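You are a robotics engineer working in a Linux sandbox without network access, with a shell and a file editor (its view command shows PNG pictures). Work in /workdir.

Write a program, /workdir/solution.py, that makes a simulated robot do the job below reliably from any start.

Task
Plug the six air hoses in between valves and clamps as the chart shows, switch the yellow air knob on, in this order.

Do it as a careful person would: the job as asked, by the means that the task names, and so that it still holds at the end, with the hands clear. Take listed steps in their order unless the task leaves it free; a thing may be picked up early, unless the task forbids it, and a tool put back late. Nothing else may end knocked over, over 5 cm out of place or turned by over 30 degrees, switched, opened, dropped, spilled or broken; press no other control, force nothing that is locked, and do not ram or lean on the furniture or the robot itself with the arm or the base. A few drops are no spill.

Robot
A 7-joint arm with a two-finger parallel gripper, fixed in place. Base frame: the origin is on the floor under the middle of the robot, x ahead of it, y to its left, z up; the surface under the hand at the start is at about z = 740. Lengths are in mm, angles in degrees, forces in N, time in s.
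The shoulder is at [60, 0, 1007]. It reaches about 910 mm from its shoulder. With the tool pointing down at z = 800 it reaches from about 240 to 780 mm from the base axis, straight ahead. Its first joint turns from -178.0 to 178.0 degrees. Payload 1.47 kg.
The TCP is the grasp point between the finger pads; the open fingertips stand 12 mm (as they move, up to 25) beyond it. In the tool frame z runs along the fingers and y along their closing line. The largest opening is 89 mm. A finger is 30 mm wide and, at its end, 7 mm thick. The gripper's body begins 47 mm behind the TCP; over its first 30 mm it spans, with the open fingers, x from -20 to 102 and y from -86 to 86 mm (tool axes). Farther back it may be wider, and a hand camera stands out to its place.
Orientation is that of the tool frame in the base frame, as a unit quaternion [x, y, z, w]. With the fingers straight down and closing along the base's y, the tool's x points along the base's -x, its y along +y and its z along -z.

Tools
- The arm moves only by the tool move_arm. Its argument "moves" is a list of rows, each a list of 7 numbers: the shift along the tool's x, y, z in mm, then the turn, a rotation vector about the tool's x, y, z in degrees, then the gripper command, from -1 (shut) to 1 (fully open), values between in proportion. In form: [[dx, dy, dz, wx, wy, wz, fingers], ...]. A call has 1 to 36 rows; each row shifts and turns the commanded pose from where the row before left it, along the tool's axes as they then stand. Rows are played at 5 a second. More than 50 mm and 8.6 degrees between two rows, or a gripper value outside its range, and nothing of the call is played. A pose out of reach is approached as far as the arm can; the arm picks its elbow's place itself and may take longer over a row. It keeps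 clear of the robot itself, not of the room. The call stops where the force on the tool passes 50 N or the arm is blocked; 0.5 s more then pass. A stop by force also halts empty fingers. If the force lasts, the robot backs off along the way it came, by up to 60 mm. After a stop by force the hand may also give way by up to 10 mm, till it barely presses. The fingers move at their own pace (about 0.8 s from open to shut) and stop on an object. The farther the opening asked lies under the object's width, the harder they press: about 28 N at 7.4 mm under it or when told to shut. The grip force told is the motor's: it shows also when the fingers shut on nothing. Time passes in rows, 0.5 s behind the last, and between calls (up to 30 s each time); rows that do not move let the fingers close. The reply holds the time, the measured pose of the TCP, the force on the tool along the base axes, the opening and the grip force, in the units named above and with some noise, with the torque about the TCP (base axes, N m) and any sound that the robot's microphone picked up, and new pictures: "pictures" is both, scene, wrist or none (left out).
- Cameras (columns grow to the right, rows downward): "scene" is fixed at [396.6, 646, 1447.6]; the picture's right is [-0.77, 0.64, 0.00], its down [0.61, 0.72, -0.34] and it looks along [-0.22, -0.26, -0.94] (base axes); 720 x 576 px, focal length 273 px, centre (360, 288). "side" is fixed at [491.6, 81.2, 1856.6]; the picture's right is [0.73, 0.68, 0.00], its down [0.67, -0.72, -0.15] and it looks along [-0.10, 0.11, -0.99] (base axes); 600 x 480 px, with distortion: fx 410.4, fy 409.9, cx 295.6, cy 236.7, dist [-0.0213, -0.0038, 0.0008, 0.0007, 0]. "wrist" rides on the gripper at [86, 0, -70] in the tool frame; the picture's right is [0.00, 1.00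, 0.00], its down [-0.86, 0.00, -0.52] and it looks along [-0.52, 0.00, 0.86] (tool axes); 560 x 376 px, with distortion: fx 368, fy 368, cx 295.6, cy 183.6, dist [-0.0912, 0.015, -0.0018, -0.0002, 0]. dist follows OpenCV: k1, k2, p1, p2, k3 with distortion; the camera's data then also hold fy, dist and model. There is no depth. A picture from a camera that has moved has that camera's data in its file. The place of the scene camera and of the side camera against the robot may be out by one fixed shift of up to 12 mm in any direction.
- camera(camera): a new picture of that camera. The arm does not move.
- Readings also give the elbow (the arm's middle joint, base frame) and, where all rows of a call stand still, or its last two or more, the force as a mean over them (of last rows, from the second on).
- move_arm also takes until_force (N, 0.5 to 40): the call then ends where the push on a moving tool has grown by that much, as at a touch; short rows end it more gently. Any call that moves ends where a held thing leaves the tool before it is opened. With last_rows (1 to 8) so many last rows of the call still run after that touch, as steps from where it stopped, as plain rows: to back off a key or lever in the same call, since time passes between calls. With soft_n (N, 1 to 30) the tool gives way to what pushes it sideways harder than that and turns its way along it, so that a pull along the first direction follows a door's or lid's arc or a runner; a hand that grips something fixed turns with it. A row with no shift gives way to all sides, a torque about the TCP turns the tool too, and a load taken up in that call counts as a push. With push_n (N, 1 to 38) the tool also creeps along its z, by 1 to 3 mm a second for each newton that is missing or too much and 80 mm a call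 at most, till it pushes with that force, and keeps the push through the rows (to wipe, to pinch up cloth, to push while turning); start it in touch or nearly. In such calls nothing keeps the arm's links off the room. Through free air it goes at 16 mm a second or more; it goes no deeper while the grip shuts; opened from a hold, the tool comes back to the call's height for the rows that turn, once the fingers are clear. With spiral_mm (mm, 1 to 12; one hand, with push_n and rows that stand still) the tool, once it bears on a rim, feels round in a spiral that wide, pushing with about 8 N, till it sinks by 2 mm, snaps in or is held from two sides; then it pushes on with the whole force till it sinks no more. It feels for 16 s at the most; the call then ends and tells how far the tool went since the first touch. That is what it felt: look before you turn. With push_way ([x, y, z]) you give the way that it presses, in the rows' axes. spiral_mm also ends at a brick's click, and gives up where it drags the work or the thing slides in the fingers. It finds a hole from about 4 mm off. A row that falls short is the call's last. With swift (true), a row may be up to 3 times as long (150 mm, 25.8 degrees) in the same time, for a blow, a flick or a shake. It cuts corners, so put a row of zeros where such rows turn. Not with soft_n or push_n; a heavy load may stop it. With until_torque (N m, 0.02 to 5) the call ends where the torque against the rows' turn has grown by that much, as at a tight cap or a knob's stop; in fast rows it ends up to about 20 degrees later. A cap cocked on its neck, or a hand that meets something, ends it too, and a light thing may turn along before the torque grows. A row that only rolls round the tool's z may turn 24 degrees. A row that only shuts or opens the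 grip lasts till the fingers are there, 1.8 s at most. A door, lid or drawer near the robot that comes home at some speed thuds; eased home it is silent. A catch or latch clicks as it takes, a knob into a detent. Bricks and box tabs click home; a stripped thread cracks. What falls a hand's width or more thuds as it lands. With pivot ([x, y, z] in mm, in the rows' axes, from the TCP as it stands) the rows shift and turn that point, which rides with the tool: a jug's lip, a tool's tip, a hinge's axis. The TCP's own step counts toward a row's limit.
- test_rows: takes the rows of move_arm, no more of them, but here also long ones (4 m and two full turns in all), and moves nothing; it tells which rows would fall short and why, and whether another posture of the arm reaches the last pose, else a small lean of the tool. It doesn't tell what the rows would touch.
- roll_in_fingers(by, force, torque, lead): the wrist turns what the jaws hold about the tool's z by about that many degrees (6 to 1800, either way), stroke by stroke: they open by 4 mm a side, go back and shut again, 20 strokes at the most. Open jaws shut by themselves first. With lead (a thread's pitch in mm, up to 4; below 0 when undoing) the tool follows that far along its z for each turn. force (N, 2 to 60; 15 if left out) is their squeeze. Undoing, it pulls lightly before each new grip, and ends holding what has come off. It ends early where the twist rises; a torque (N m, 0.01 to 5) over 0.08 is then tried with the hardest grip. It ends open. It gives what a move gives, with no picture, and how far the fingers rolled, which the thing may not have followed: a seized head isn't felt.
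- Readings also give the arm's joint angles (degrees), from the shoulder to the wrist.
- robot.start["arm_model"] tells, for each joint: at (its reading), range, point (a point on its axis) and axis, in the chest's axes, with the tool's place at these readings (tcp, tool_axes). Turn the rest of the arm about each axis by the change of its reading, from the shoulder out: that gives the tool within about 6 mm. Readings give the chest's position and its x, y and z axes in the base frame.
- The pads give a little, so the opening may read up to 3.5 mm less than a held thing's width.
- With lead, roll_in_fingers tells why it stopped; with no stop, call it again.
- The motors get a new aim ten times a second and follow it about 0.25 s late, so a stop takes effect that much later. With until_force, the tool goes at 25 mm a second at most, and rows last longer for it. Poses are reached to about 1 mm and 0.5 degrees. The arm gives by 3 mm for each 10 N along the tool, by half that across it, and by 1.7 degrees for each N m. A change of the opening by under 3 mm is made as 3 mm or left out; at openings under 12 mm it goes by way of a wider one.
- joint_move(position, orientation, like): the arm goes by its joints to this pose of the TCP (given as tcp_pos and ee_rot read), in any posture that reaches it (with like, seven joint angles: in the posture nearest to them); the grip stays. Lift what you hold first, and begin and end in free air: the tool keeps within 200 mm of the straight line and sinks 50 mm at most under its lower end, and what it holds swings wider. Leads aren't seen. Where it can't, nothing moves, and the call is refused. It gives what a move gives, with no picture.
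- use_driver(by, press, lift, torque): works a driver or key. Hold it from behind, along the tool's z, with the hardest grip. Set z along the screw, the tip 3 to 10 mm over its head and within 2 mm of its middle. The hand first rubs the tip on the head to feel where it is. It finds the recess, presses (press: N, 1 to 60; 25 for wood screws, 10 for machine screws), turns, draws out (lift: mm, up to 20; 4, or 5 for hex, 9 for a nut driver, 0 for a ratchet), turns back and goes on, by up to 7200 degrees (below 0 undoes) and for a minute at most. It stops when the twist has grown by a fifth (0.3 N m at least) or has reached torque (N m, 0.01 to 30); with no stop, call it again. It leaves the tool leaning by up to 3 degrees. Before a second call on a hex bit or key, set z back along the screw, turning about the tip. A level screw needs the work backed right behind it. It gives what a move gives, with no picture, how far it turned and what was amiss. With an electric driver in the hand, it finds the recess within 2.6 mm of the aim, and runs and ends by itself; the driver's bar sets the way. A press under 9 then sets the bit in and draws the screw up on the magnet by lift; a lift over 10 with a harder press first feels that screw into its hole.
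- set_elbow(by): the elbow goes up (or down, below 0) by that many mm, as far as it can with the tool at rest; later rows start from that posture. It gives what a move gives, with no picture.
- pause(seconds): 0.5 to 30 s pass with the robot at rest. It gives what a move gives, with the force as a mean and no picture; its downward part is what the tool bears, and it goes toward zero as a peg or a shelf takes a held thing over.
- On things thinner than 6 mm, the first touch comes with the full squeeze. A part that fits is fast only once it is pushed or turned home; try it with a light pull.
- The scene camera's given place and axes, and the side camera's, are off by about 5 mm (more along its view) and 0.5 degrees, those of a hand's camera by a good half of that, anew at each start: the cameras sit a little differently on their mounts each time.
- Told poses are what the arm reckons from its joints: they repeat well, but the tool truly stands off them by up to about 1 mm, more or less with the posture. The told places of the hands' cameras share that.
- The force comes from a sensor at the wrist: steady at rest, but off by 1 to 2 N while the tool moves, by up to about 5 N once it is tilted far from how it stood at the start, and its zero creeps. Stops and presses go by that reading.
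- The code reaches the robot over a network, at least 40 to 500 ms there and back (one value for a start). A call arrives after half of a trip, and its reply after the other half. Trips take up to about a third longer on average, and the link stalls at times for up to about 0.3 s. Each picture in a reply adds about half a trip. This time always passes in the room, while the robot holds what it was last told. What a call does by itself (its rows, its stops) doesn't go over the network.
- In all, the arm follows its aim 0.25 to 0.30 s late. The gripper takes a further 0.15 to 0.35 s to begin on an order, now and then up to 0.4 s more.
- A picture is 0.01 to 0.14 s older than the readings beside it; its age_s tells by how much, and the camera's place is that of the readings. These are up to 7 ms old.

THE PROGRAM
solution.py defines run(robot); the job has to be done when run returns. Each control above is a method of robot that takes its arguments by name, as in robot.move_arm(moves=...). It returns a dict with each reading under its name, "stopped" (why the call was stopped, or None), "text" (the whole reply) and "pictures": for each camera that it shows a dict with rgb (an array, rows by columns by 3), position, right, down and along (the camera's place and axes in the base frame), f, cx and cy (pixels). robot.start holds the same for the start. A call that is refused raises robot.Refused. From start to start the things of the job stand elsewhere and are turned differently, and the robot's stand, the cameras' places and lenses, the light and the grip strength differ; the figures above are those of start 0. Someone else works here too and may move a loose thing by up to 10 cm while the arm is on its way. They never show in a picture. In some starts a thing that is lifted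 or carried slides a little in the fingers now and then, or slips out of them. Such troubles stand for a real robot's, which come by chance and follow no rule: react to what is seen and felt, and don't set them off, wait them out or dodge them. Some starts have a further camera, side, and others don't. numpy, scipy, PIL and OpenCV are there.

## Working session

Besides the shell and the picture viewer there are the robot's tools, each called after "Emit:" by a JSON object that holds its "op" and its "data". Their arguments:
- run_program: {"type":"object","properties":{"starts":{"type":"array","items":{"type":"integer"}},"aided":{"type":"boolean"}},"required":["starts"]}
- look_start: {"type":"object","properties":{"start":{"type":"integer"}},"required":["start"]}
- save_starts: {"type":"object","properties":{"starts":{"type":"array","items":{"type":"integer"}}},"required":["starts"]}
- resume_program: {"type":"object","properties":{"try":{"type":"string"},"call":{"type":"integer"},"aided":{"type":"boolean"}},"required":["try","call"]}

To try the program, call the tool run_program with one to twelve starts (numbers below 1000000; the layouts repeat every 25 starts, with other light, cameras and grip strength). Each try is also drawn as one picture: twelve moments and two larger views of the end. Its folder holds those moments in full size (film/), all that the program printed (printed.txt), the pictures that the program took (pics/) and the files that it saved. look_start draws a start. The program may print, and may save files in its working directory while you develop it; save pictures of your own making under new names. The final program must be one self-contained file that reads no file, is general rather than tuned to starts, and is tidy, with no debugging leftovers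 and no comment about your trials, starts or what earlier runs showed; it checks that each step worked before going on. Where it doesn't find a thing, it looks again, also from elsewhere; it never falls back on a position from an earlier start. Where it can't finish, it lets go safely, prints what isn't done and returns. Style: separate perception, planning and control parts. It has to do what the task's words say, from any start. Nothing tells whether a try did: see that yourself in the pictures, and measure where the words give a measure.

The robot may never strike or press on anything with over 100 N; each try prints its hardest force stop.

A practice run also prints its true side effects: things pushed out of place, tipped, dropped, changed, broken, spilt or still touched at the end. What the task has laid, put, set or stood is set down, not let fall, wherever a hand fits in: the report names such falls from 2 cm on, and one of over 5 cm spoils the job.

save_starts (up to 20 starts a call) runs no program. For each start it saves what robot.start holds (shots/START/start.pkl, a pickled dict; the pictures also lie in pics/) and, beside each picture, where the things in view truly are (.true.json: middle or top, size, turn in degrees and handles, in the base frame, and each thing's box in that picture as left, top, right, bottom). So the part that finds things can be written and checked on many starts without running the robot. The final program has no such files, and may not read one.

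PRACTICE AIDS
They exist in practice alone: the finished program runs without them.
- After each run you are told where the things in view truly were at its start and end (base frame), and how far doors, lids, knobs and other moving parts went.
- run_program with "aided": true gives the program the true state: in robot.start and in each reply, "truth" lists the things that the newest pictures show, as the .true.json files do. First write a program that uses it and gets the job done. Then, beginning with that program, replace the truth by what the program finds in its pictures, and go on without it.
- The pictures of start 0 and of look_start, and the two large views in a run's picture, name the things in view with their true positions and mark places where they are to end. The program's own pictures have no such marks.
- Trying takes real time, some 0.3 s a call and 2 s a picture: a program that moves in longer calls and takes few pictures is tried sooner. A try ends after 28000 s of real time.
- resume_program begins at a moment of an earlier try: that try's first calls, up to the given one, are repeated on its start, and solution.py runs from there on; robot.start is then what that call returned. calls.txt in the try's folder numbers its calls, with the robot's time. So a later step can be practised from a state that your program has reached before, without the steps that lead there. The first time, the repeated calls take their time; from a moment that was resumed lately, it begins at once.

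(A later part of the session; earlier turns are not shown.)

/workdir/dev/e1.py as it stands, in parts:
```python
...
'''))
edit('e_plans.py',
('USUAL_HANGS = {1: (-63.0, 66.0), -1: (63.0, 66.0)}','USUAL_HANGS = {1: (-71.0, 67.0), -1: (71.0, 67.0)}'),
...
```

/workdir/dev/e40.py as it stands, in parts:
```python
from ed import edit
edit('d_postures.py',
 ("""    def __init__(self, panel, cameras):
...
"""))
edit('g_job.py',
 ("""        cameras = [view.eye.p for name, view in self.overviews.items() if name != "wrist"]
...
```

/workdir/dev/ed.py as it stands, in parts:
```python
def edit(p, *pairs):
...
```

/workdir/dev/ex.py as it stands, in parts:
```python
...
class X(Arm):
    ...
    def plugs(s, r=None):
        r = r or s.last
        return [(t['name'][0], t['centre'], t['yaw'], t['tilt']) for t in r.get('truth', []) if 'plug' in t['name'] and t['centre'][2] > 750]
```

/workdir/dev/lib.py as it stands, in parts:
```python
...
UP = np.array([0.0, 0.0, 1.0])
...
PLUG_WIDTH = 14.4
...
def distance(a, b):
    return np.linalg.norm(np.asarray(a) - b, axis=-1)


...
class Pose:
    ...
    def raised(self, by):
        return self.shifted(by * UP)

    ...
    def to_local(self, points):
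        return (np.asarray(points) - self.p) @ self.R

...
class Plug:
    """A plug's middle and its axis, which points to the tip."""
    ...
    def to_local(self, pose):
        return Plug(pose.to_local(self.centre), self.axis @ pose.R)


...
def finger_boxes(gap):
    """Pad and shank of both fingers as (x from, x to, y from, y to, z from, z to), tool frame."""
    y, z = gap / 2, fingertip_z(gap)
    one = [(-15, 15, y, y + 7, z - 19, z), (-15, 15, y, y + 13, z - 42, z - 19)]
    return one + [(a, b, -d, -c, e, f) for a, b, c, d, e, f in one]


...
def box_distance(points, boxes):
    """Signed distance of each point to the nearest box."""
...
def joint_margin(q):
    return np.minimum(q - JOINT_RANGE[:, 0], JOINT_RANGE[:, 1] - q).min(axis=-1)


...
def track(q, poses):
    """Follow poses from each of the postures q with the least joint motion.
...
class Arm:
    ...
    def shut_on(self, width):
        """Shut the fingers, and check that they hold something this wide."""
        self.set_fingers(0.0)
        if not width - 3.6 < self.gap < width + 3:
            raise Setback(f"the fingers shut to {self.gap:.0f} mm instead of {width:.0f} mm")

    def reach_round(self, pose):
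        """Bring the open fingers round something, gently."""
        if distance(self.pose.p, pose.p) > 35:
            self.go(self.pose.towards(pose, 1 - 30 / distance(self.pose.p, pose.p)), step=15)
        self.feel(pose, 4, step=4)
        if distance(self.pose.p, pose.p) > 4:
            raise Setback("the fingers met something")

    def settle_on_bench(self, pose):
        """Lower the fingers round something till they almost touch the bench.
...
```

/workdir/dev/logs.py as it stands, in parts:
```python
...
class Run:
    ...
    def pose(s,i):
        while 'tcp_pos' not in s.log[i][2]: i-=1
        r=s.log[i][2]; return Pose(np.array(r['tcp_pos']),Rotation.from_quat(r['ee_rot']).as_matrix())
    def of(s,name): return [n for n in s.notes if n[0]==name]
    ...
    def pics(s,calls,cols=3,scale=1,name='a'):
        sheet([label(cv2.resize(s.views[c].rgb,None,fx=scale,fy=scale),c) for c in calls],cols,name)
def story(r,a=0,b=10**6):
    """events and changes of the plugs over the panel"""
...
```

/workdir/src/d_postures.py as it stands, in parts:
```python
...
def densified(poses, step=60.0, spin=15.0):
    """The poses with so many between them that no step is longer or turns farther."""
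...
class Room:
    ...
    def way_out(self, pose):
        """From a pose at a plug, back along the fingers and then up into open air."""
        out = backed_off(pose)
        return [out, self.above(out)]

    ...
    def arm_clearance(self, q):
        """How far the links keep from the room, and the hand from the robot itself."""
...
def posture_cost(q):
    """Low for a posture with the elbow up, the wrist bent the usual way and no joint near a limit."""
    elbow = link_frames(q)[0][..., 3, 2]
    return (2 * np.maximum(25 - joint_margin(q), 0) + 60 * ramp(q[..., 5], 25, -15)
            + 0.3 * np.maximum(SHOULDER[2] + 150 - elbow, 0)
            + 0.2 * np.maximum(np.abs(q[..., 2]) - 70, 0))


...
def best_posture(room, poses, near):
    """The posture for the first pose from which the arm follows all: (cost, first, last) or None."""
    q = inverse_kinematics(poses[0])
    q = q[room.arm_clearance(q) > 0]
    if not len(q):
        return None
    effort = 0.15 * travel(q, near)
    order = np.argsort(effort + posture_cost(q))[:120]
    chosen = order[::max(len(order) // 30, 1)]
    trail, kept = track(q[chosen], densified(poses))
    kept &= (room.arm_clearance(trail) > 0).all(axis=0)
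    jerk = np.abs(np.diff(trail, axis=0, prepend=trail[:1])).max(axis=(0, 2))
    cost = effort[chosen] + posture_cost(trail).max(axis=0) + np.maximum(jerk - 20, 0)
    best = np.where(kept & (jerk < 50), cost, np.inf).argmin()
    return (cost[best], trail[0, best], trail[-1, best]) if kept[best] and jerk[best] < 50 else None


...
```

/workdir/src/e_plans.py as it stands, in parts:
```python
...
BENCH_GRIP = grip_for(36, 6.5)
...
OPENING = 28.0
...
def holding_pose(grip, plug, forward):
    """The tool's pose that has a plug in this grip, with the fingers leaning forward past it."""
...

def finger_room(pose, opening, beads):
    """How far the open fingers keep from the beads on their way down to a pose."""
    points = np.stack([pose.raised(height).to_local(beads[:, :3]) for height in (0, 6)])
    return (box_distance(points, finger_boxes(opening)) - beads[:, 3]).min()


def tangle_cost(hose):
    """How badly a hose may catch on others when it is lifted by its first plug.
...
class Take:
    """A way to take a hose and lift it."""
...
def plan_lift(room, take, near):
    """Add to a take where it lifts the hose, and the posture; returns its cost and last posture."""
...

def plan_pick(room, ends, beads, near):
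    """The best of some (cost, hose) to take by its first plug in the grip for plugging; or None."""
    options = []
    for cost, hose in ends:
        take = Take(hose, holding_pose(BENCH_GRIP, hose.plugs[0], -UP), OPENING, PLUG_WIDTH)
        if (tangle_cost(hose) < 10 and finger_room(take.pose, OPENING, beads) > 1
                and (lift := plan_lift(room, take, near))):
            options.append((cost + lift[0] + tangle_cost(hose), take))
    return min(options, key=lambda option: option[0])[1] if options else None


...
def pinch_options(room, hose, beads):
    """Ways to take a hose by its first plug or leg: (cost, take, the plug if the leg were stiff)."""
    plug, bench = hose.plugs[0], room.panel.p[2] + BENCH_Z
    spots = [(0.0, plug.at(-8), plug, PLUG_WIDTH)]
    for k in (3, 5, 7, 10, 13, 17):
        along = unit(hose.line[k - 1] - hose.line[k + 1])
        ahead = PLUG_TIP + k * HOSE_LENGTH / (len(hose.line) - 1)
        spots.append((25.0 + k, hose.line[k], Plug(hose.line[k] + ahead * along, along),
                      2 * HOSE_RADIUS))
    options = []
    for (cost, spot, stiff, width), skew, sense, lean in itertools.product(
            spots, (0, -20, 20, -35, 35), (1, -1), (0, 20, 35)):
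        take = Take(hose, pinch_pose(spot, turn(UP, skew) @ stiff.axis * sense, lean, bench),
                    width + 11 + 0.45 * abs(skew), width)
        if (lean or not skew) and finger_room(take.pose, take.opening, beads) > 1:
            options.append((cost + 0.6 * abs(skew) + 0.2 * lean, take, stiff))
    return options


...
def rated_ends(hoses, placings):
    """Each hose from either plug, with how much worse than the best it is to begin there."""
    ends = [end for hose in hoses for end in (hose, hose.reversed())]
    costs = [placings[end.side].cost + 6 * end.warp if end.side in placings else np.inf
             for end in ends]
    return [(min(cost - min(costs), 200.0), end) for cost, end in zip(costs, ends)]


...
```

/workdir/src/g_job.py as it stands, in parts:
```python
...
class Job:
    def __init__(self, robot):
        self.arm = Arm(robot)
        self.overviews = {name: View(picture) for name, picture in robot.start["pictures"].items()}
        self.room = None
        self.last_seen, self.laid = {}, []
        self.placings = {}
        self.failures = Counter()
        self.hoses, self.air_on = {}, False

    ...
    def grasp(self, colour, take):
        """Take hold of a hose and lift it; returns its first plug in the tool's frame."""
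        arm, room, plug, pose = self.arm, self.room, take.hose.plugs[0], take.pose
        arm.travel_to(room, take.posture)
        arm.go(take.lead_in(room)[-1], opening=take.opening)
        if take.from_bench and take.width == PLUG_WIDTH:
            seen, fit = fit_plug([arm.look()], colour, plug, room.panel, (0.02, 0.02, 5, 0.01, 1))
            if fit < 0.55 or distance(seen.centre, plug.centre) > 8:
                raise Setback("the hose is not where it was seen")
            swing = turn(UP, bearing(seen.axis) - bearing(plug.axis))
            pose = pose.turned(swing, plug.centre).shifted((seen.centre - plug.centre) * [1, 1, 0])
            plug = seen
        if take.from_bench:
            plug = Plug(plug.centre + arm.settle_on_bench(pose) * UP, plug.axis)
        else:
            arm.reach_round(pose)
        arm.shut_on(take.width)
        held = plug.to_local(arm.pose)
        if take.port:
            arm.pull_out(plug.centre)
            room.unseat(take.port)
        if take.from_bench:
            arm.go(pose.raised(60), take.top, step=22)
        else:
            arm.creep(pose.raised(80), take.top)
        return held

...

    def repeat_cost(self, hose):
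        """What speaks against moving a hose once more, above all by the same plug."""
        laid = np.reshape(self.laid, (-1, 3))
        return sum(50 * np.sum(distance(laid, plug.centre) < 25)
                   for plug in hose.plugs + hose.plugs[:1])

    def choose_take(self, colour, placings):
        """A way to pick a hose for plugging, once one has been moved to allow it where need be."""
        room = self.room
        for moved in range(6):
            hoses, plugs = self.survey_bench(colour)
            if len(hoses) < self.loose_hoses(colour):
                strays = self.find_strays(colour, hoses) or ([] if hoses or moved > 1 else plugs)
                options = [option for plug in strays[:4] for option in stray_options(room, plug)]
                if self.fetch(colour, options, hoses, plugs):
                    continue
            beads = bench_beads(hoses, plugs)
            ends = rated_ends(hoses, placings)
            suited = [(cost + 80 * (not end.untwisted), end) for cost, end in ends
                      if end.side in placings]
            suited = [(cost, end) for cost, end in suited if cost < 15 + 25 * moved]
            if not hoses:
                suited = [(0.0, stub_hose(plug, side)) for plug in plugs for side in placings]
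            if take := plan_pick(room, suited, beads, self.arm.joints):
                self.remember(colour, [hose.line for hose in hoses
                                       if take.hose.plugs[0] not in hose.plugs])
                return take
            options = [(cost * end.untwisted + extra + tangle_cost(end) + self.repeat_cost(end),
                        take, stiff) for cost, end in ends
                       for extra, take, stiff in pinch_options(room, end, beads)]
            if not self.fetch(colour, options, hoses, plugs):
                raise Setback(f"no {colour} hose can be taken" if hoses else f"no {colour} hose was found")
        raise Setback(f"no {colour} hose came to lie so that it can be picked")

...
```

```bash
cd /workdir/dev; cat > t38.py <<'EOF'
# predicted vs real postures at ends of long moves
import sys
from logs import *
for run in sys.argv[1:]:
    r=Run(run)
    for n in r.of('plan_transfer'):
        t=n[3]
        if t is None: print(run,n[1],None); continue
        room=n[2][0]
        path=room.way_out(t.take)[::-1]+t.path()+room.way_out(t.seat)
        trail,kept=track(t.posture[None],densified(path)); trail=trail[:,0]
        sp=[m for m in r.of('seat_plug') if m[1]>n[1]]
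        i=min(sp[0][1],len(r.log))-1 if sp else n[1]
        while 'joint angles' not in r.log[i][2]: i-=1
        k=len(densified(path[:-3]))-1
        print(run[4:],n[1],'cost %3.0f yaw %4.0f margin %3.0f clear %3.0f pc %3.0f'%(t.cost,t.yaws[1]-t.yaws[0],joint_margin(trail).min(),room.arm_clearance(trail).min(),posture_cost(trail).max()),trail[k].round().astype(int),'real',np.round(r.log[i][2]['joint angles']).astype(int) if i-n[1]<14 else '-')
    del r
EOF
python3 t38.py 033_start23 033_start20 033_start21 033_start24 033_start3 033_start4 033_start5
```

```text
start23 69 cost  66 yaw -135 margin  51 clear   0 pc  10 [ 18  26   4 102  38  75  49] real [ 18  27   3 102  38  74  48]
start23 165 cost 112 yaw  135 margin  19 clear  28 pc  61 [  38   22  -31  122 -117  -54 -127] real -
start23 186 cost  84 yaw   60 margin  15 clear  28 pc  29 [ -73   62   96  155 -112   37 -119] real [ -73   58   94  154 -113   33 -117]
start23 261 cost  89 yaw -165 margin  54 clear  22 pc   4 [ 3 27 24 96 34 67 69] real [ 5 32 23 99 35 60 64]
start23 351 cost 101 yaw  -30 margin  14 clear  28 pc  21 [ 77  39 -14  84 -31  76 -58] real [ 74  39 -10  84 -34  76 -56]
start23 423 cost  58 yaw  -45 margin  28 clear  28 pc   2 [ 75  -9 -54 147  67  28  67] real [ 76  -8 -55 147  69  28  65]
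start23 515 cost  99 yaw   30 margin  21 clear  28 pc   7 [ 22  41 -13  80  48  82  54] real [18 41 -8 80 45 80 55]
start20 53 cost  53 yaw -105 margin  60 clear   6 pc   0 [-15  42 -33  81  40 103  21] real [-16  42 -31  82  39 102  22]
start20 118 cost  70 yaw   45 margin  13 clear   4 pc  24 [-95  16  51 115  24  78  52] real -
start20 130 cost  86 yaw   60 margin  12 clear  28 pc  34 [  6  41 -65 104  53 104  15] real [  8  44 -68 103  55 106  13]
start20 267 cost  93 yaw -165 margin  40 clear   0 pc   0 [-48  33  12  92  33  75  54] real [-37  33  -1  92  40  78  50]
start20 366 cost 138 yaw  -90 margin   6 clear  16 pc 118 [ 29  41 -28  87 157 -53  97] real [  7  38   6  91 132 -60 115]
start20 483 cost  68 yaw  -15 margin  43 clear  28 pc   0 [-43   2  -9 138  58  51  56] real [-42   2 -10 138  59  51  55]
start20 567 cost 122 yaw   75 margin   9 clear  13 pc  31 [-64  54  32  64  12  86  62] real [-65  54  32  65  12  85  62]
start21 54 cost 128 yaw  136 margin  32 clear  28 pc  60 [ 32  43 -10  75  40  81  56] real [ 34  43 -12  75  42  81  54]
start21 141 cost  69 yaw   46 margin  10 clear  28 pc  31 [ 128  -64  -97  134  -99   28 -146] real [ 129  -59  -99  134  -99   24 -144]
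start21 217 cost 184 yaw  -14 margin  51 clear  28 pc   8 [ 57  50  -8  55 -30  81 -77] real [ 56  52  -5  61 -33  75 -72]
start21 315 cost 100 yaw  -44 margin  19 clear  28 pc  12 [ 73  49 -15  69 -33  69 -74] real [ 69  49  -8  69 -38  70 -71]
start21 405 cost  67 yaw  -14 margin  47 clear  28 pc   0 [ 48  11 -23 128  76  36  68] real [ 43  12 -18 128  76  35  67]
start21 512 cost 291 yaw   46 margin  17 clear   9 pc  16 [11 50 12 67 36 66 77] real [12 50 10 68 38 66 76]
start24 54 cost 125 yaw  120 margin  18 clear  21 pc  75 [-6 55 49 75  3 74 75] real [-6 55 48 75  3 74 75]
start24 130 cost  67 yaw   30 margin  14 clear  28 pc  33 [ 127  -73  -93  135 -102   38 -147] real [ 128  -67  -96  134 -101   32 -146]
start24 202 cost 177 yaw  -30 margin  45 clear  28 pc  14 [ 38  56  37  51 -63  95 -68] real [ 37  57  34  57 -63  88 -63]
start24 295 cost  94 yaw  -30 margin  23 clear  28 pc  11 [ 44  55  36  64 -70  87 -63] real [ 47  54  32  64 -67  85 -63]
start24 383 cost  77 yaw  -45 margin  42 clear  28 pc  21 [ 33  10  -7 129  74  33  69] real [ 30  11  -4 129  73  32  69]
start24 469 cost 277 yaw   45 margin  19 clear  16 pc  13 [13 50  8 67 40 67 76] real [13 49  7 68 40 66 75]
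start3 52 cost  63 yaw -105 margin  47 clear   1 pc  14 [11 38  9 82 25 89 43] real [11 38  9 83 25 88 42]
start3 128 cost  68 yaw   45 margin  18 clear  28 pc  14 [ 17   9  -7 117  42  75  51] real [ 13  14  -2 120  43  68  47]
start3 199 cost  92 yaw -165 margin  53 clear  25 pc   3 [13 30  7 89 39 75 64] real [15 34  5 91 41 70 59]
start3 308 cost 244 yaw  150 margin  43 clear  28 pc   0 [ 79  20 -22  99 -32  65 -77] real [ 71  26 -14 104 -37  56 -68]
start3 382 cost  65 yaw  -30 margin  36 clear  28 pc   2 [ 44  -1 -32 141  68  39  62] real [ 40   0 -27 142  70  39  61]
start3 459 cost 100 yaw   45 margin  20 clear  20 pc  10 [ 9 47 -1 69 40 84 57] real [ 8 47  2 70 38 83 57]
start4 55 cost 100 yaw  -60 margin  34 clear  28 pc   0 [ 55  35  -6  88 -37  77 -55] real [ 54  36  -4  88 -38  76 -54]
start4 151 cost  60 yaw   30 margin  28 clear  28 pc  14 [ 63  13 -52 119  57  70  58] real [ 53  18 -41 121  62  66  51]
start4 284 cost 109 yaw   30 margin  23 clear  28 pc  25 [-13  55  52  79   2  64  84] real [-13  56  53  80   0  63  85]
033_start4 374 None
start4 419 cost 101 yaw  -30 margin  17 clear  28 pc  16 [ 67  46 -10  72 -34  77 -63] real [ 65  46  -7  73 -36  77 -62]
start4 487 cost  67 yaw  -15 margin  44 clear  28 pc   0 [ 49   7 -33 133  73  41  64] real [ 47   8 -31 133  73  40  64]
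start4 589 cost 150 yaw   45 margin  10 clear   5 pc  75 [-149  -71  118   45   91  110   57] real [-149  -70  121   47   88  108   56]
start5 55 cost  97 yaw  -30 margin  36 clear  28 pc   4 [ 67  42  -3  76 -31  89 -48] real [ 64  42   0  76 -34  89 -46]
start5 145 cost 114 yaw   75 margin  24 clear  28 pc  21 [ -50   51   88  145 -110   27 -118] real [ -49   47   87  144 -112   22 -114]
start5 217 cost  92 yaw   -0 margin  31 clear  28 pc   0 [ 50  35 -20  92  60  68  62] real [ 49  35 -18  92  60  67  62]
start5 310 cost  91 yaw   -0 margin  35 clear  15 pc   7 [ 67  49  12  67 -50  84 -60] real [ 66  50  13  66 -50  84 -59]
start5 399 cost  71 yaw  -60 margin  30 clear  28 pc   4 [ 43  -1  -3 143  86  22  67] real [ 38  -1   2 143  87  23  66]
start5 485 cost 105 yaw   30 margin  16 clear  12 pc  18 [13 40 16 83 35 66 68] real [14 41 14 83 37 66 67]
```

```bash
cd /workdir/dev; cat > e41.py <<'EOF'
from ed import edit
edit('d_postures.py',
 ("""            + 0.2 * np.maximum(np.abs(q[..., 2]) - 70, 0))
""","""            + 0.2 * np.maximum(np.abs(q[..., 2]) - 70, 0) + 6 * np.maximum(q[..., 3] - 156, 0))
"""),
 ("""    cost = effort[chosen] + posture_cost(trail).max(axis=0) + np.maximum(jerk - 20, 0)
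""","""    wrist_flips = np.ptp(np.sign(trail[..., 5]), axis=0) > 0
    cost = (effort[chosen] + posture_cost(trail).max(axis=0) + np.maximum(jerk - 20, 0)
            + 120 * wrist_flips)
"""))
edit('e_plans.py',
 ('''def finger_room(pose, opening, beads):
    """How far the open fingers keep from the beads on their way down to a pose."""
    points = np.stack([pose.raised(height).to_local(beads[:, :3]) for height in (0, 6)])
    return (box_distance(points, finger_boxes(opening)) - beads[:, 3]).min()
''','''def crowding(take, beads):
    """How closely the open fingers pass beads on their way down; infinite if they meet one."""
    points = np.stack([take.pose.raised(height).to_local(beads[:, :3]) for height in (0, 6)])
    space = (box_distance(points, finger_boxes(take.opening)) - beads[:, 3]).min()
    return 8 * max(3.5 - space, 0) if space > 1 else np.inf
'''),
 ("""        if (tangle_cost(hose) < 10 and finger_room(take.pose, OPENING, beads) > 1
                and (lift := plan_lift(room, take, near))):
            options.append((cost + lift[0] + tangle_cost(hose), take))
""","""        cost += tangle_cost(hose) + crowding(take, beads)
        if tangle_cost(hose) < 10 and cost < np.inf and (lift := plan_lift(room, take, near)):
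            options.append((cost + lift[0], take))
"""),
 ("""        if (lean or not skew) and finger_room(take.pose, take.opening, beads) > 1:
            options.append((cost + 0.6 * abs(skew) + 0.2 * lean, take, stiff))
""","""        cost += 0.6 * abs(skew) + 0.2 * lean + crowding(take, beads)
        if (lean or not skew) and cost < np.inf:
            options.append((cost, take, stiff))
"""),
 ("""def plan_pick(room, ends, beads, near):""",'''def repeat_cost(hose, places):
    """What speaks against a hose that has a plug at some places, above all its first plug."""
    return sum(50 * (distance(place, plug.centre) < 25)
               for place in places for plug in hose.plugs + hose.plugs[:1])


def plan_pick(room, ends, beads, near):'''))
edit('g_job.py',
 ("self.last_seen, self.laid = {}, []","self.last_seen, self.laid, self.missed = {}, [], []"),
 (("    def repeat_cost(self, hose):","    def choose_take("),""),
 ("""        if take.from_bench:
            plug = Plug(plug.centre + arm.settle_on_bench(pose) * UP, plug.axis)
        else:
            arm.reach_round(pose)
        arm.shut_on(take.width)
""","""        try:
            if take.from_bench:
                plug = Plug(plug.centre + arm.settle_on_bench(pose) * UP, plug.axis)
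            else:
                arm.reach_round(pose)
            arm.shut_on(take.width)
        except Setback:
            self.missed.append(plug.centre)
            raise
"""),
 ("""            ends = rated_ends(hoses, placings)
""","""            ends = [(cost + repeat_cost(end, self.missed) / 2, end)
                    for cost, end in rated_ends(hoses, placings)]
"""),
 ("""            options = [(cost * end.untwisted + extra + tangle_cost(end) + self.repeat_cost(end),
                        take, stiff) for cost, end in ends
                       for extra, take, stiff in pinch_options(room, end, beads)]
""","""            options = [(cost * end.untwisted + extra + tangle_cost(end)
                        + repeat_cost(end, self.laid + self.missed), take, stiff)
                       for cost, end in ends for extra, take, stiff in pinch_options(room, end, beads)]
"""))
EOF
cat ed.py; python3 e41.py; grep -n "finger_room" ../src/*.py; sed -n '/def choose_take/,/def seat_plug/p' ../src/g_job.py; ./mk.sh tap.py
python3 - <<'EOF'
from logs import *
r=Run('033_start20')
n=r.of('plan_pick')[0]; room,ends,beads,near=n[2]
for c,h in ends:
    t=Take(h, holding_pose(BENCH_GRIP, h.plugs[0], -UP), OPENING, PLUG_WIDTH); print(c,crowding(t,beads), sorted(round(o[0]) for o in pinch_options(room,h,beads))[:8])
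EOF
```

```text
def edit(p, *pairs):
    p='/workdir/src/'+p if '/' not in p else p
    s=open(p).read()
    for a,b in pairs:
        if isinstance(a,tuple):
            i=s.index(a[0]); j=s.index(a[1],i) if a[1] else len(s); s=s[:i]+b+s[j:]
        else:
            assert s.count(a)==1,(p,a,s.count(a)); s=s.replace(a,b)
    open(p,'w').write(s)
    def choose_take(self, colour, placings):
        """A way to pick a hose for plugging, once one has been moved to allow it where need be."""
        room = self.room
        for moved in range(6):
            hoses, plugs = self.survey_bench(colour)
            if len(hoses) < self.loose_hoses(colour):
                strays = self.find_strays(colour, hoses) or ([] if hoses or moved > 1 else plugs)
                options = [option for plug in strays[:4] for option in stray_options(room, plug)]
                if self.fetch(colour, options, hoses, plugs):
                    continue
            beads = bench_beads(hoses, plugs)
            ends = [(cost + repeat_cost(end, self.missed) / 2, end)
                    for cost, end in rated_ends(hoses, placings)]
            suited = [(cost + 80 * (not end.untwisted), end) for cost, end in ends
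                      if end.side in placings]
            suited = [(cost, end) for cost, end in suited if cost < 15 + 25 * moved]
            if not hoses:
                suited = [(0.0, stub_hose(plug, side)) for plug in plugs for side in placings]
            if take := plan_pick(room, suited, beads, self.arm.joints):
                self.remember(colour, [hose.line for hose in hoses
                                       if take.hose.plugs[0] not in hose.plugs])
                return take
            options = [(cost * end.untwisted + extra + tangle_cost(end)
                        + repeat_cost(end, self.laid + self.missed), take, stiff)
                       for cost, end in ends for extra, take, stiff in pinch_options(room, end, beads)]
            if not self.fetch(colour, options, hoses, plugs):
                raise Setback(f"no {colour} hose can be taken" if hoses else f"no {colour} hose was found")
        raise Setback(f"no {colour} hose came to lie so that it can be picked")

    def seat_plug(self, colour, port, grip, seat):
0.0 0 [0, 0, 4, 4, 7, 7, 16, 16]
3.189230842741111 0 [0, 0, 4, 4, 7, 7, 16, 16]
0.0 0 [0, 0, 4, 4, 7, 7, 16, 16]
3.189230842741111 0 [0, 0, 4, 4, 7, 7, 16, 16]
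```

Emit:
{"op": "run_program", "data": {"starts": [26,25,31,32,34,38,17,19,35,36], "aided": true}}

```text
start 26: the program ran to its end; ended at 1375 s after 588 calls; force stops 0; side effects: none; picture: runs/034_start26/film.png
truly, at the start (base frame, mm): blue air hose middle [55.0, 512.0, 744.0]; blue hose plug middle [91.0, 402.0, 748.0], turned -93.0 degrees; blue hose plug middle [136.0, 429.0, 748.0], turned -14.0 degrees; blue air hose middle [145.0, 606.0, 744.0]; blue hose plug middle [173.0, 494.0, 748.0], turned -98.0 degrees; blue hose plug middle [219.0, 517.0, 748.0], turned -19.0 degrees; blue air hose middle [217.0, 671.0, 744.0]; blue hose plug middle [254.0, 561.0, 748.0], turned -93.0 degrees; blue hose plug middle [298.0, 588.0, 748.0], turned -14.0 degrees; red air hose middle [625.0, 5.0, 744.0]; red hose plug middle [513.0, 27.0, 748.0], turned 29.0 degrees; red hose plug middle [532.0, 75.0, 748.0], turned -44.0 degrees; red air hose middle [680.0, 84.0, 744.0]; red hose plug middle [575.0, 136.0, 748.0], turned -13.0 degrees; red hose plug middle [610.0, 175.0, 748.0], turned -90.0 degrees; red air hose middle [767.0, 155.0, 744.0]
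truly, at the end (base frame, mm): blue air hose middle [393.0, 353.0, 909.0]; blue hose plug middle [344.0, 341.0, 799.0], turned -150.0 degrees; blue hose plug middle [424.0, 353.0, 797.0], turned 86.0 degrees; blue air hose middle [369.0, 369.0, 908.0]; blue hose plug middle [345.0, 433.0, 797.0], turned -73.0 degrees; blue hose plug middle [378.0, 308.0, 800.0], turned -17.0 degrees; blue air hose middle [469.0, 290.0, 902.0]; blue hose plug middle [503.0, 274.0, 797.0], turned 34.0 degrees; blue hose plug middle [413.0, 273.0, 799.0], turned -9.0 degrees; red air hose middle [357.0, 381.0, 894.0]; red hose plug middle [351.0, 281.0, 799.0], turned -39.0 degrees; red hose plug middle [394.0, 482.0, 798.0], turned -54.0 degrees; red air hose middle [411.0, 345.0, 900.0]; red hose plug middle [318.0, 315.0, 800.0], turned -106.0 degrees; red hose plug middle [474.0, 403.0, 797.0], turned 92.0 degrees; red air hose middle [469.0, 285.0, 897.0]
Setback at the blue hose 1-B: the arm was stopped: stopped in row 6: the held thing left the tool; the commanded pose is now the measured one
REFUSED joint_move it found no way there; nothing moved
REFUSED joint_move it found no way there; nothing moved
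Setback at the red hose 2-A: the loose plug stands where it cannot be taken
Setback at the red hose 2-A: the plug does not lie well in the fingers
Done: six hoses are plugged in and the air is on.
real 2593 cpu 109 robot 1374 calls 589

start 25: the program ran to its end; ended at 1186 s after 518 calls; force stops 0; side effects: none; picture: runs/034_start25/film.png
truly, at the start (base frame, mm): blue air hose middle [123.0, 468.0, 744.0]; blue hose plug middle [221.0, 406.0, 748.0], turned -54.0 degrees; blue hose plug middle [238.0, 455.0, 748.0], turned 25.0 degrees; blue air hose middle [276.0, 537.0, 746.0]; blue hose plug middle [333.0, 434.0, 748.0], turned -115.0 degrees; blue hose plug middle [369.0, 471.0, 748.0], turned -138.0 degrees; blue air hose middle [303.0, 601.0, 746.0]; blue hose plug middle [402.0, 543.0, 749.0], turned -145.0 degrees; blue hose plug middle [413.0, 572.0, 748.0], turned -88.0 degrees; red air hose middle [672.0, -39.0, 744.0]; red hose plug middle [573.0, 20.0, 748.0], turned 2.0 degrees; red hose plug middle [609.0, 58.0, 748.0], turned -84.0 degrees; red air hose middle [767.0, 29.0, 744.0]; red hose plug middle [662.0, 74.0, 748.0], turned 17.0 degrees; red hose plug middle [690.0, 117.0, 748.0], turned -65.0 degrees; red air hose middle [851.0, 70.0, 744.0]
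truly, at the end (base frame, mm): blue air hose middle [508.0, 331.0, 898.0]; blue hose plug middle [530.0, 318.0, 798.0], turned -3.0 degrees; blue hose plug middle [451.0, 306.0, 799.0], turned 74.0 degrees; blue air hose middle [570.0, 253.0, 901.0]; blue hose plug middle [609.0, 239.0, 797.0], turned 55.0 degrees; blue hose plug middle [519.0, 238.0, 799.0], turned 50.0 degrees; blue air hose middle [491.0, 339.0, 904.0]; blue hose plug middle [451.0, 397.0, 798.0], turned -68.0 degrees; blue hose plug middle [484.0, 272.0, 799.0], turned -28.0 degrees; red air hose middle [511.0, 329.0, 902.0]; red hose plug middle [580.0, 368.0, 797.0], turned -160.0 degrees; red hose plug middle [424.0, 280.0, 800.0], turned 146.0 degrees; red air hose middle [478.0, 348.0, 895.0]; red hose plug middle [458.0, 246.0, 799.0], turned -51.0 degrees; red hose plug middle [501.0, 447.0, 797.0], turned -77.0 degrees; red air hose middle [574.0, 252.0, 894.0]
Done: six hoses are plugged in and the air is on.
real 2245 cpu 97 robot 1185 calls 519

start 31: the program ran to its end; ended at 895 s after 408 calls; force stops 0; side effects: none; picture: runs/034_start31/film.png
truly, at the start (base frame, mm): blue air hose middle [118.0, 480.0, 746.0]; blue hose plug middle [155.0, 370.0, 748.0], turned 23.0 degrees; blue hose plug middle [195.0, 396.0, 749.0], turned 46.0 degrees; blue air hose middle [154.0, 540.0, 746.0]; blue hose plug middle [241.0, 467.0, 748.0], turned -103.0 degrees; blue hose plug middle [264.0, 503.0, 748.0], turned -116.0 degrees; blue air hose middle [344.0, 668.0, 744.0]; blue hose plug middle [345.0, 553.0, 748.0], turned -112.0 degrees; blue hose plug middle [395.0, 564.0, 748.0], turned -32.0 degrees; red air hose middle [524.0, -87.0, 742.0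]; red hose plug middle [465.0, 13.0, 748.0], turned -163.0 degrees; red hose plug middle [514.0, 28.0, 748.0], turned -156.0 degrees; red air hose middle [731.0, 33.0, 746.0]; red hose plug middle [620.0, 64.0, 748.0], turned -100.0 degrees; red hose plug middle [633.0, 77.0, 749.0], turned -128.0 degrees; red air hose middle [794.0, 72.0, 746.0]
truly, at the end (base frame, mm): blue air hose middle [165.0, 429.0, 766.0]; blue hose plug middle [221.0, 522.0, 747.0], turned 151.0 degrees; blue hose plug middle [208.0, 533.0, 749.0], turned 158.0 degrees; blue air hose middle [408.0, 341.0, 899.0]; blue hose plug middle [381.0, 397.0, 797.0], turned -86.0 degrees; blue hose plug middle [413.0, 273.0, 799.0], turned -71.0 degrees; blue air hose middle [430.0, 322.0, 909.0]; blue hose plug middle [380.0, 306.0, 800.0], turned -150.0 degrees; blue hose plug middle [460.0, 318.0, 798.0], turned 109.0 degrees; red air hose middle [448.0, 309.0, 897.0]; red hose plug middle [353.0, 279.0, 799.0], turned -82.0 degrees; red hose plug middle [509.0, 367.0, 797.0], turned 93.0 degrees; red air hose middle [710.0, 37.0, 746.0]; red hose plug middle [604.0, 45.0, 750.0], turned -152.0 degrees; red hose plug middle [602.0, 67.0, 749.0], turned -16.0 degrees; red air hose middle [402.0, 348.0, 899.0]
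REFUSED joint_move it found no way there; nothing moved
REFUSED joint_move it found no way there; nothing moved
REFUSED joint_move it found no way there; nothing moved
Setback at the blue hose 3-C: no blue hose can be taken
Setback at the blue hose 3-C: no blue hose can be taken
Setback at the blue hose 3-C: no blue hose can be taken
Setback at the blue hose 3-C: no blue hose can be taken
Setback at the blue hose 3-C: no blue hose can be taken
Setback at the blue hose 3-C: no blue hose can be taken
Setback at the blue hose 3-C: no blue hose can be taken
Setback at the blue hose 3-C: no blue hose can be taken
Setback at the blue hose 3-C: no blue hose can be taken
Setback at the blue hose 3-C: no blue hose can be taken
Setback at the blue hose 3-C: no blue hose can be taken
Setback at the blue hose 3-C: no blue hose can be taken
Setback at the blue hose 3-C: no blue hose can be taken
Setback at the blue hose 3-C: no blue hose can be taken
Gave up, as no blue hose can be taken. Not done: the blue hose 3-C, the red hose 3-C, the air knob.
real 1809 cpu 80 robot 895 calls 409

start 32: the program ran to its end; ended at 1190 s after 522 calls; force stops 0; side effects: none; picture: runs/034_start32/film.png
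truly, at the start (base frame, mm): blue air hose middle [143.0, 580.0, 744.0]; blue hose plug middle [162.0, 466.0, 748.0], turned -67.0 degrees; blue hose plug middle [210.0, 486.0, 748.0], turned -15.0 degrees; blue air hose middle [183.0, 659.0, 745.0]; blue hose plug middle [250.0, 571.0, 748.0], turned 140.0 degrees; blue hose plug middle [274.0, 602.0, 749.0], turned 169.0 degrees; blue air hose middle [306.0, 736.0, 744.0]; blue hose plug middle [333.0, 623.0, 748.0], turned -98.0 degrees; blue hose plug middle [379.0, 646.0, 748.0], turned -19.0 degrees; red air hose middle [597.0, -20.0, 744.0]; red hose plug middle [527.0, 73.0, 748.0], turned -20.0 degrees; red hose plug middle [575.0, 94.0, 748.0], turned -107.0 degrees; red air hose middle [635.0, 86.0, 744.0]; red hose plug middle [541.0, 154.0, 748.0], turned -3.0 degrees; red hose plug middle [581.0, 188.0, 748.0], turned -90.0 degrees; red air hose middle [742.0, 186.0, 744.0]
truly, at the end (base frame, mm): blue air hose middle [431.0, 380.0, 906.0]; blue hose plug middle [460.0, 389.0, 797.0], turned -35.0 degrees; blue hose plug middle [380.0, 377.0, 799.0], turned 79.0 degrees; blue air hose middle [415.0, 406.0, 897.0]; blue hose plug middle [381.0, 468.0, 798.0], turned -151.0 degrees; blue hose plug middle [414.0, 343.0, 799.0], turned -44.0 degrees; blue air hose middle [506.0, 331.0, 898.0]; blue hose plug middle [539.0, 310.0, 797.0], turned 32.0 degrees; blue hose plug middle [448.0, 309.0, 799.0], turned -6.0 degrees; red air hose middle [447.0, 382.0, 898.0]; red hose plug middle [353.0, 350.0, 800.0], turned -105.0 degrees; red hose plug middle [509.0, 438.0, 797.0], turned 115.0 degrees; red air hose middle [401.0, 417.0, 896.0]; red hose plug middle [387.0, 316.0, 799.0], turned -46.0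 degrees; red hose plug middle [430.0, 517.0, 797.0], turned -58.0 degrees; red air hose middle [508.0, 331.0, 899.0]
REFUSED joint_move it found no way there; nothing moved
REFUSED joint_move it found no way there; nothing moved
REFUSED joint_move it found no way there; nothing moved
Done: six hoses are plugged in and the air is on.
real 2294 cpu 83 robot 1190 calls 523

start 34: the program ran to its end; ended at 1243 s after 563 calls; force stops 0; side effects: none; picture: runs/034_start34/film.png
truly, at the start (base frame, mm): blue air hose middle [52.0, 514.0, 744.0]; blue hose plug middle [114.0, 416.0, 748.0], turned -79.0 degrees; blue hose plug middle [150.0, 453.0, 748.0], turned 0.0 degrees; blue air hose middle [153.0, 641.0, 744.0]; blue hose plug middle [182.0, 530.0, 748.0], turned -112.0 degrees; blue hose plug middle [228.0, 552.0, 748.0], turned -12.0 degrees; blue air hose middle [248.0, 665.0, 744.0]; blue hose plug middle [310.0, 566.0, 748.0], turned -52.0 degrees; blue hose plug middle [345.0, 604.0, 748.0], turned 4.0 degrees; red air hose middle [554.0, -2.0, 746.0]; red hose plug middle [447.0, 50.0, 748.0], turned -123.0 degrees; red hose plug middle [481.0, 80.0, 748.0], turned -107.0 degrees; red air hose middle [598.0, 58.0, 747.0]; red hose plug middle [524.0, 139.0, 749.0], turned 59.0 degrees; red hose plug middle [555.0, 170.0, 748.0], turned 19.0 degrees; red air hose middle [782.0, 188.0, 744.0]
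truly, at the end (base frame, mm): blue air hose middle [378.0, 366.0, 903.0]; blue hose plug middle [345.0, 341.0, 799.0], turned -150.0 degrees; blue hose plug middle [424.0, 354.0, 797.0], turned 48.0 degrees; blue air hose middle [380.0, 373.0, 906.0]; blue hose plug middle [345.0, 433.0, 797.0], turned -73.0 degrees; blue hose plug middle [378.0, 308.0, 800.0], turned -20.0 degrees; blue air hose middle [460.0, 276.0, 907.0]; blue hose plug middle [503.0, 275.0, 797.0], turned 30.0 degrees; blue hose plug middle [412.0, 274.0, 799.0], turned -22.0 degrees; red air hose middle [359.0, 387.0, 897.0]; red hose plug middle [351.0, 281.0, 799.0], turned -47.0 degrees; red hose plug middle [394.0, 482.0, 797.0], turned -79.0 degrees; red air hose middle [485.0, 265.0, 884.0]; red hose plug middle [386.0, 247.0, 799.0], turned -48.0 degrees; red hose plug middle [553.0, 324.0, 797.0], turned 83.0 degrees; red air hose middle [409.0, 351.0, 901.0]
REFUSED joint_move it found no way there; nothing moved
REFUSED joint_move it found no way there; nothing moved
REFUSED joint_move it found no way there; nothing moved
Done: six hoses are plugged in and the air is on.
real 2418 cpu 92 robot 1243 calls 564

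start 38: the program ran to its end; ended at 1304 s after 567 calls; force stops 0; side effects: none; picture: runs/034_start38/film.png
truly, at the start (base frame, mm): blue air hose middle [210.0, 432.0, 745.0]; blue hose plug middle [242.0, 320.0, 748.0], turned -30.0 degrees; blue hose plug middle [289.0, 347.0, 749.0], turned 131.0 degrees; blue air hose middle [256.0, 446.0, 746.0]; blue hose plug middle [366.0, 398.0, 748.0], turned 76.0 degrees; blue hose plug middle [370.0, 474.0, 748.0], turned 90.0 degrees; blue air hose middle [315.0, 597.0, 744.0]; blue hose plug middle [391.0, 510.0, 748.0], turned -71.0 degrees; blue hose plug middle [421.0, 552.0, 748.0], turned 8.0 degrees; red air hose middle [647.0, -128.0, 744.0]; red hose plug middle [589.0, -28.0, 748.0], turned -163.0 degrees; red hose plug middle [638.0, -13.0, 748.0], turned -153.0 degrees; red air hose middle [812.0, -26.0, 744.0]; red hose plug middle [702.0, 11.0, 748.0], turned 15.0 degrees; red hose plug middle [729.0, 55.0, 748.0], turned -72.0 degrees; red air hose middle [831.0, 66.0, 744.0]
truly, at the end (base frame, mm): blue air hose middle [609.0, 217.0, 902.0]; blue hose plug middle [645.0, 204.0, 797.0], turned 31.0 degrees; blue hose plug middle [554.0, 203.0, 800.0], turned 40.0 degrees; blue air hose middle [526.0, 313.0, 900.0]; blue hose plug middle [487.0, 362.0, 797.0], turned -75.0 degrees; blue hose plug middle [520.0, 237.0, 799.0], turned -36.0 degrees; blue air hose middle [539.0, 285.0, 904.0]; blue hose plug middle [565.0, 283.0, 797.0], turned 7.0 degrees; blue hose plug middle [486.0, 271.0, 799.0], turned 73.0 degrees; red air hose middle [536.0, 280.0, 890.0]; red hose plug middle [460.0, 244.0, 801.0], turned -87.0 degrees; red hose plug middle [615.0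, 332.0, 797.0], turned -67.0 degrees; red air hose middle [610.0, 214.0, 893.0]; red hose plug middle [527.0, 176.0, 799.0], turned -51.0 degrees; red hose plug middle [694.0, 253.0, 797.0], turned -11.0 degrees; red air hose middle [516.0, 312.0, 896.0]
Done: six hoses are plugged in and the air is on.
real 2483 cpu 126 robot 1304 calls 568

start 17: the program ran to its end; ended at 1379 s after 552 calls; force stops 0; side effects: none; picture: runs/034_start17/film.png
truly, at the start (base frame, mm): blue air hose middle [335.0, 182.0, 744.0]; blue hose plug middle [296.0, 73.0, 748.0], turned -131.0 degrees; blue hose plug middle [348.0, 67.0, 748.0], turned -52.0 degrees; blue air hose middle [510.0, 203.0, 746.0]; blue hose plug middle [418.0, 133.0, 748.0], turned 141.0 degrees; blue hose plug middle [470.0, 90.0, 748.0], turned 149.0 degrees; blue air hose middle [551.0, 212.0, 746.0]; blue hose plug middle [557.0, 99.0, 749.0], turned 95.0 degrees; blue hose plug middle [595.0, 105.0, 748.0], turned -117.0 degrees; red air hose middle [389.0, -496.0, 744.0]; red hose plug middle [312.0, -408.0, 748.0], turned -29.0 degrees; red hose plug middle [352.0, -389.0, 748.0], turned -68.0 degrees; red air hose middle [472.0, -485.0, 745.0]; red hose plug middle [429.0, -382.0, 748.0], turned 93.0 degrees; red hose plug middle [470.0, -379.0, 749.0], turned 67.0 degrees; red air hose middle [565.0, -526.0, 744.0]
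truly, at the end (base frame, mm): blue air hose middle [483.0, -124.0, 907.0]; blue hose plug middle [435.0, -102.0, 799.0], turned 180.0 degrees; blue hose plug middle [500.0, -150.0, 797.0], turned 70.0 degrees; blue air hose middle [486.0, -226.0, 903.0]; blue hose plug middle [500.0, -261.0, 797.0], turned -13.0 degrees; blue hose plug middle [435.0, -198.0, 799.0], turned -36.0 degrees; blue air hose middle [483.0, -99.0, 902.0]; blue hose plug middle [500.0, -38.0, 797.0], turned -132.0 degrees; blue hose plug middle [435.0, -150.0, 800.0], turned -54.0 degrees; red air hose middle [486.0, -146.0, 899.0]; red hose plug middle [397.0, -102.0, 799.0], turned -136.0 degrees; red hose plug middle [570.0, -150.0, 797.0], turned 52.0 degrees; red air hose middle [484.0, -229.0, 887.0]; red hose plug middle [570.0, -262.0, 797.0], turned 71.0 degrees; red hose plug middle [398.0, -198.0, 799.0], turned 93.0 degrees; red air hose middle [480.0, -91.0, 899.0]
Done: six hoses are plugged in and the air is on.
real 2512 cpu 125 robot 1378 calls 553

start 19: the program ran to its end; ended at 1276 s after 599 calls; force stops 0; side effects: none; picture: runs/034_start19/film.png
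truly, at the start (base frame, mm): blue air hose middle [43.0, 491.0, 744.0]; blue hose plug middle [114.0, 399.0, 748.0], turned -74.0 degrees; blue hose plug middle [147.0, 439.0, 748.0], turned 5.0 degrees; blue air hose middle [142.0, 623.0, 744.0]; blue hose plug middle [198.0, 522.0, 748.0], turned -83.0 degrees; blue hose plug middle [236.0, 556.0, 748.0], turned -4.0 degrees; blue air hose middle [222.0, 665.0, 744.0]; blue hose plug middle [286.0, 568.0, 748.0], turned -78.0 degrees; blue hose plug middle [321.0, 605.0, 748.0], turned 1.0 degrees; red air hose middle [621.0, -11.0, 744.0]; red hose plug middle [514.0, 34.0, 748.0], turned -6.0 degrees; red hose plug middle [544.0, 76.0, 748.0], turned -59.0 degrees; red air hose middle [724.0, 46.0, 744.0]; red hose plug middle [609.0, 56.0, 748.0], turned 21.0 degrees; red hose plug middle [621.0, 91.0, 748.0], turned -19.0 degrees; red air hose middle [710.0, 86.0, 750.0]
truly, at the end (base frame, mm): blue air hose middle [394.0, 355.0, 910.0]; blue hose plug middle [345.0, 342.0, 800.0], turned -152.0 degrees; blue hose plug middle [424.0, 354.0, 797.0], turned 49.0 degrees; blue air hose middle [367.0, 375.0, 902.0]; blue hose plug middle [345.0, 433.0, 797.0], turned -92.0 degrees; blue hose plug middle [378.0, 308.0, 800.0], turned -52.0 degrees; blue air hose middle [467.0, 291.0, 897.0]; blue hose plug middle [503.0, 275.0, 797.0], turned 31.0 degrees; blue hose plug middle [412.0, 274.0, 799.0], turned 5.0 degrees; red air hose middle [410.0, 348.0, 901.0]; red hose plug middle [318.0, 315.0, 800.0], turned -92.0 degrees; red hose plug middle [474.0, 403.0, 797.0], turned 98.0 degrees; red air hose middle [357.0, 382.0, 895.0]; red hose plug middle [352.0, 281.0, 799.0], turned -49.0 degrees; red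 hose plug middle [394.0, 482.0, 797.0], turned -69.0 degrees; red air hose middle [471.0, 294.0, 898.0]
REFUSED joint_move it found no way there; nothing moved
Done: six hoses are plugged in and the air is on.
real 2445 cpu 96 robot 1276 calls 600

start 35: the program ran to its end; ended at 1322 s after 526 calls; force stops 0; side effects: none; picture: runs/034_start35/film.png
truly, at the start (base frame, mm): blue air hose middle [162.0, 549.0, 744.0]; blue hose plug middle [186.0, 436.0, 748.0], turned -100.0 degrees; blue hose plug middle [233.0, 457.0, 748.0], turned -21.0 degrees; blue air hose middle [263.0, 626.0, 744.0]; blue hose plug middle [273.0, 510.0, 748.0], turned -106.0 degrees; blue hose plug middle [323.0, 527.0, 748.0], turned -27.0 degrees; blue air hose middle [328.0, 722.0, 744.0]; blue hose plug middle [337.0, 607.0, 748.0], turned -108.0 degrees; blue hose plug middle [386.0, 622.0, 748.0], turned -28.0 degrees; red air hose middle [646.0, 44.0, 744.0]; red hose plug middle [562.0, 125.0, 748.0], turned -11.0 degrees; red hose plug middle [606.0, 153.0, 748.0], turned -97.0 degrees; red air hose middle [750.0, 114.0, 744.0]; red hose plug middle [654.0, 179.0, 748.0], turned -1.0 degrees; red hose plug middle [692.0, 214.0, 748.0], turned -88.0 degrees; red air hose middle [813.0, 170.0, 744.0]
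truly, at the end (base frame, mm): blue air hose middle [485.0, 399.0, 899.0]; blue hose plug middle [530.0, 389.0, 797.0], turned 126.0 degrees; blue hose plug middle [451.0, 377.0, 799.0], turned 74.0 degrees; blue air hose middle [476.0, 414.0, 897.0]; blue hose plug middle [484.0, 343.0, 799.0], turned 92.0 degrees; blue hose plug middle [451.0, 468.0, 797.0], turned 28.0 degrees; blue air hose middle [575.0, 325.0, 902.0]; blue hose plug middle [609.0, 310.0, 797.0], turned 31.0 degrees; blue hose plug middle [518.0, 309.0, 799.0], turned 20.0 degrees; red air hose middle [506.0, 398.0, 899.0]; red hose plug middle [424.0, 350.0, 799.0], turned -122.0 degrees; red hose plug middle [579.0, 439.0, 798.0], turned -128.0 degrees; red air hose middle [575.0, 320.0, 896.0]; red hose plug middle [492.0, 282.0, 799.0], turned -46.0 degrees; red hose plug middle [659.0, 359.0, 797.0], turned 1.0 degrees; red air hose middle [468.0, 420.0, 896.0]
Setback at the blue hose 3-C: the arm was stopped: stopped in row 6: the held thing left the tool; the commanded pose is now the measured one
REFUSED joint_move it found no way there; nothing moved
Done: six hoses are plugged in and the air is on.
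real 2314 cpu 103 robot 1321 calls 527

start 36: the program ran to its end; ended at 1067 s after 475 calls; force stops 0; side effects: none; picture: runs/034_start36/film.png
truly, at the start (base frame, mm): blue air hose middle [124.0, 431.0, 744.0]; blue hose plug middle [200.0, 344.0, 748.0], turned -71.0 degrees; blue hose plug middle [231.0, 386.0, 748.0], turned 8.0 degrees; blue air hose middle [184.0, 615.0, 744.0]; blue hose plug middle [258.0, 526.0, 748.0], turned -79.0 degrees; blue hose plug middle [289.0, 567.0, 748.0], turned 11.0 degrees; blue air hose middle [252.0, 580.0, 745.0]; blue hose plug middle [323.0, 485.0, 748.0], turned -10.0 degrees; blue hose plug middle [352.0, 528.0, 748.0], turned 9.0 degrees; red air hose middle [631.0, -63.0, 744.0]; red hose plug middle [545.0, 14.0, 748.0], turned -9.0 degrees; red hose plug middle [587.0, 44.0, 748.0], turned -95.0 degrees; red air hose middle [655.0, 46.0, 744.0]; red hose plug middle [564.0, 119.0, 748.0], turned -6.0 degrees; red hose plug middle [605.0, 151.0, 748.0], turned -92.0 degrees; red air hose middle [827.0, 129.0, 744.0]
truly, at the end (base frame, mm): blue air hose middle [472.0, 361.0, 904.0]; blue hose plug middle [495.0, 354.0, 797.0], turned -5.0 degrees; blue hose plug middle [415.0, 342.0, 799.0], turned 72.0 degrees; blue air hose middle [541.0, 286.0, 901.0]; blue hose plug middle [574.0, 275.0, 798.0], turned 33.0 degrees; blue hose plug middle [483.0, 274.0, 799.0], turned 8.0 degrees; blue air hose middle [453.0, 363.0, 901.0]; blue hose plug middle [416.0, 433.0, 797.0], turned -60.0 degrees; blue hose plug middle [449.0, 308.0, 799.0], turned -7.0 degrees; red air hose middle [441.0, 382.0, 895.0]; red hose plug middle [422.0, 281.0, 799.0], turned -44.0 degrees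; red hose plug middle [465.0, 482.0, 797.0], turned -62.0 degrees; red air hose middle [474.0, 353.0, 898.0]; red hose plug middle [544.0, 403.0, 797.0], turned 158.0 degrees; red hose plug middle [389.0, 315.0, 799.0], turned 140.0 degrees; red air hose middle [541.0, 283.0, 894.0]
REFUSED joint_move it found no way there; nothing moved
Done: six hoses are plugged in and the air is on.
real 2051 cpu 79 robot 1066 calls 476
```

```bash
cd /workdir/dev; python3 - <<'EOF'
from logs import *
r=Run('034_start31')
story(r,280,420)
fh=r.of('find_hoses')
print([(n[1],len(n[3][0]),len(n[3][1])) for n in fh])
calls=[n[1]-1 for n in fh if n[1]>300][:6]
print(calls)
r.pics([c for c in calls if c in r.views],3,0.9)
EOF
```

```text
280 b(33,112,798)0 b(-31,1,800)2 b(-31,48,801)0 b(34,-1,799)1 r(-69,48,800)1 r(103,-1,798)1 | 281 grasp | 294 seat_plug 2red | 310 snap | 314 plug_in_second | 329 seat_plug Ared | 346 snap | 351 plug_in_first | 353 grasp | 360 b(4,187,1084)52 | 362 set_down | 369 recover !!no blue hose can be taken | 370 plug_in_first | 372 recover !!no blue hose can be taken | 373 plug_in_first | 375 recover !!no blue hose can be taken | 376 plug_in_first | 378 recover !!no blue hose can be taken | 379 plug_in_first | 381 recover !!no blue hose can be taken | 382 plug_in_first | 384 recover !!no blue hose can be taken | 385 plug_in_first | 387 recover !!no blue hose can be taken | 388 plug_in_first | 390 recover !!no blue hose can be taken | 391 plug_in_first | 393 recover !!no blue hose can be taken | 394 plug_in_first | 396 recover !!no blue hose can be taken | 397 plug_in_first | 399 recover !!no blue hose can be taken | 400 plug_in_first | 402 recover !!no blue hose can be taken | 403 plug_in_first | 405 recover !!no blue hose can be taken | 406 plug_in_first | 408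 recover !!no blue hose can be taken | 
[(14, 3, 6), (29, 1, 5), (31, 3, 6), (102, 2, 4), (119, 2, 4), (190, 3, 6), (264, 2, 4), (281, 2, 4), (353, 1, 2), (369, 1, 2), (372, 1, 2), (375, 1, 2), (378, 1, 2), (381, 1, 2), (384, 1, 2), (387, 1, 2), (390, 1, 2), (393, 1, 2), (396, 1, 2), (399, 1, 2), (402, 1, 2), (405, 1, 2), (408, 1, 2)]
[352, 368, 371, 374, 377, 380]
```

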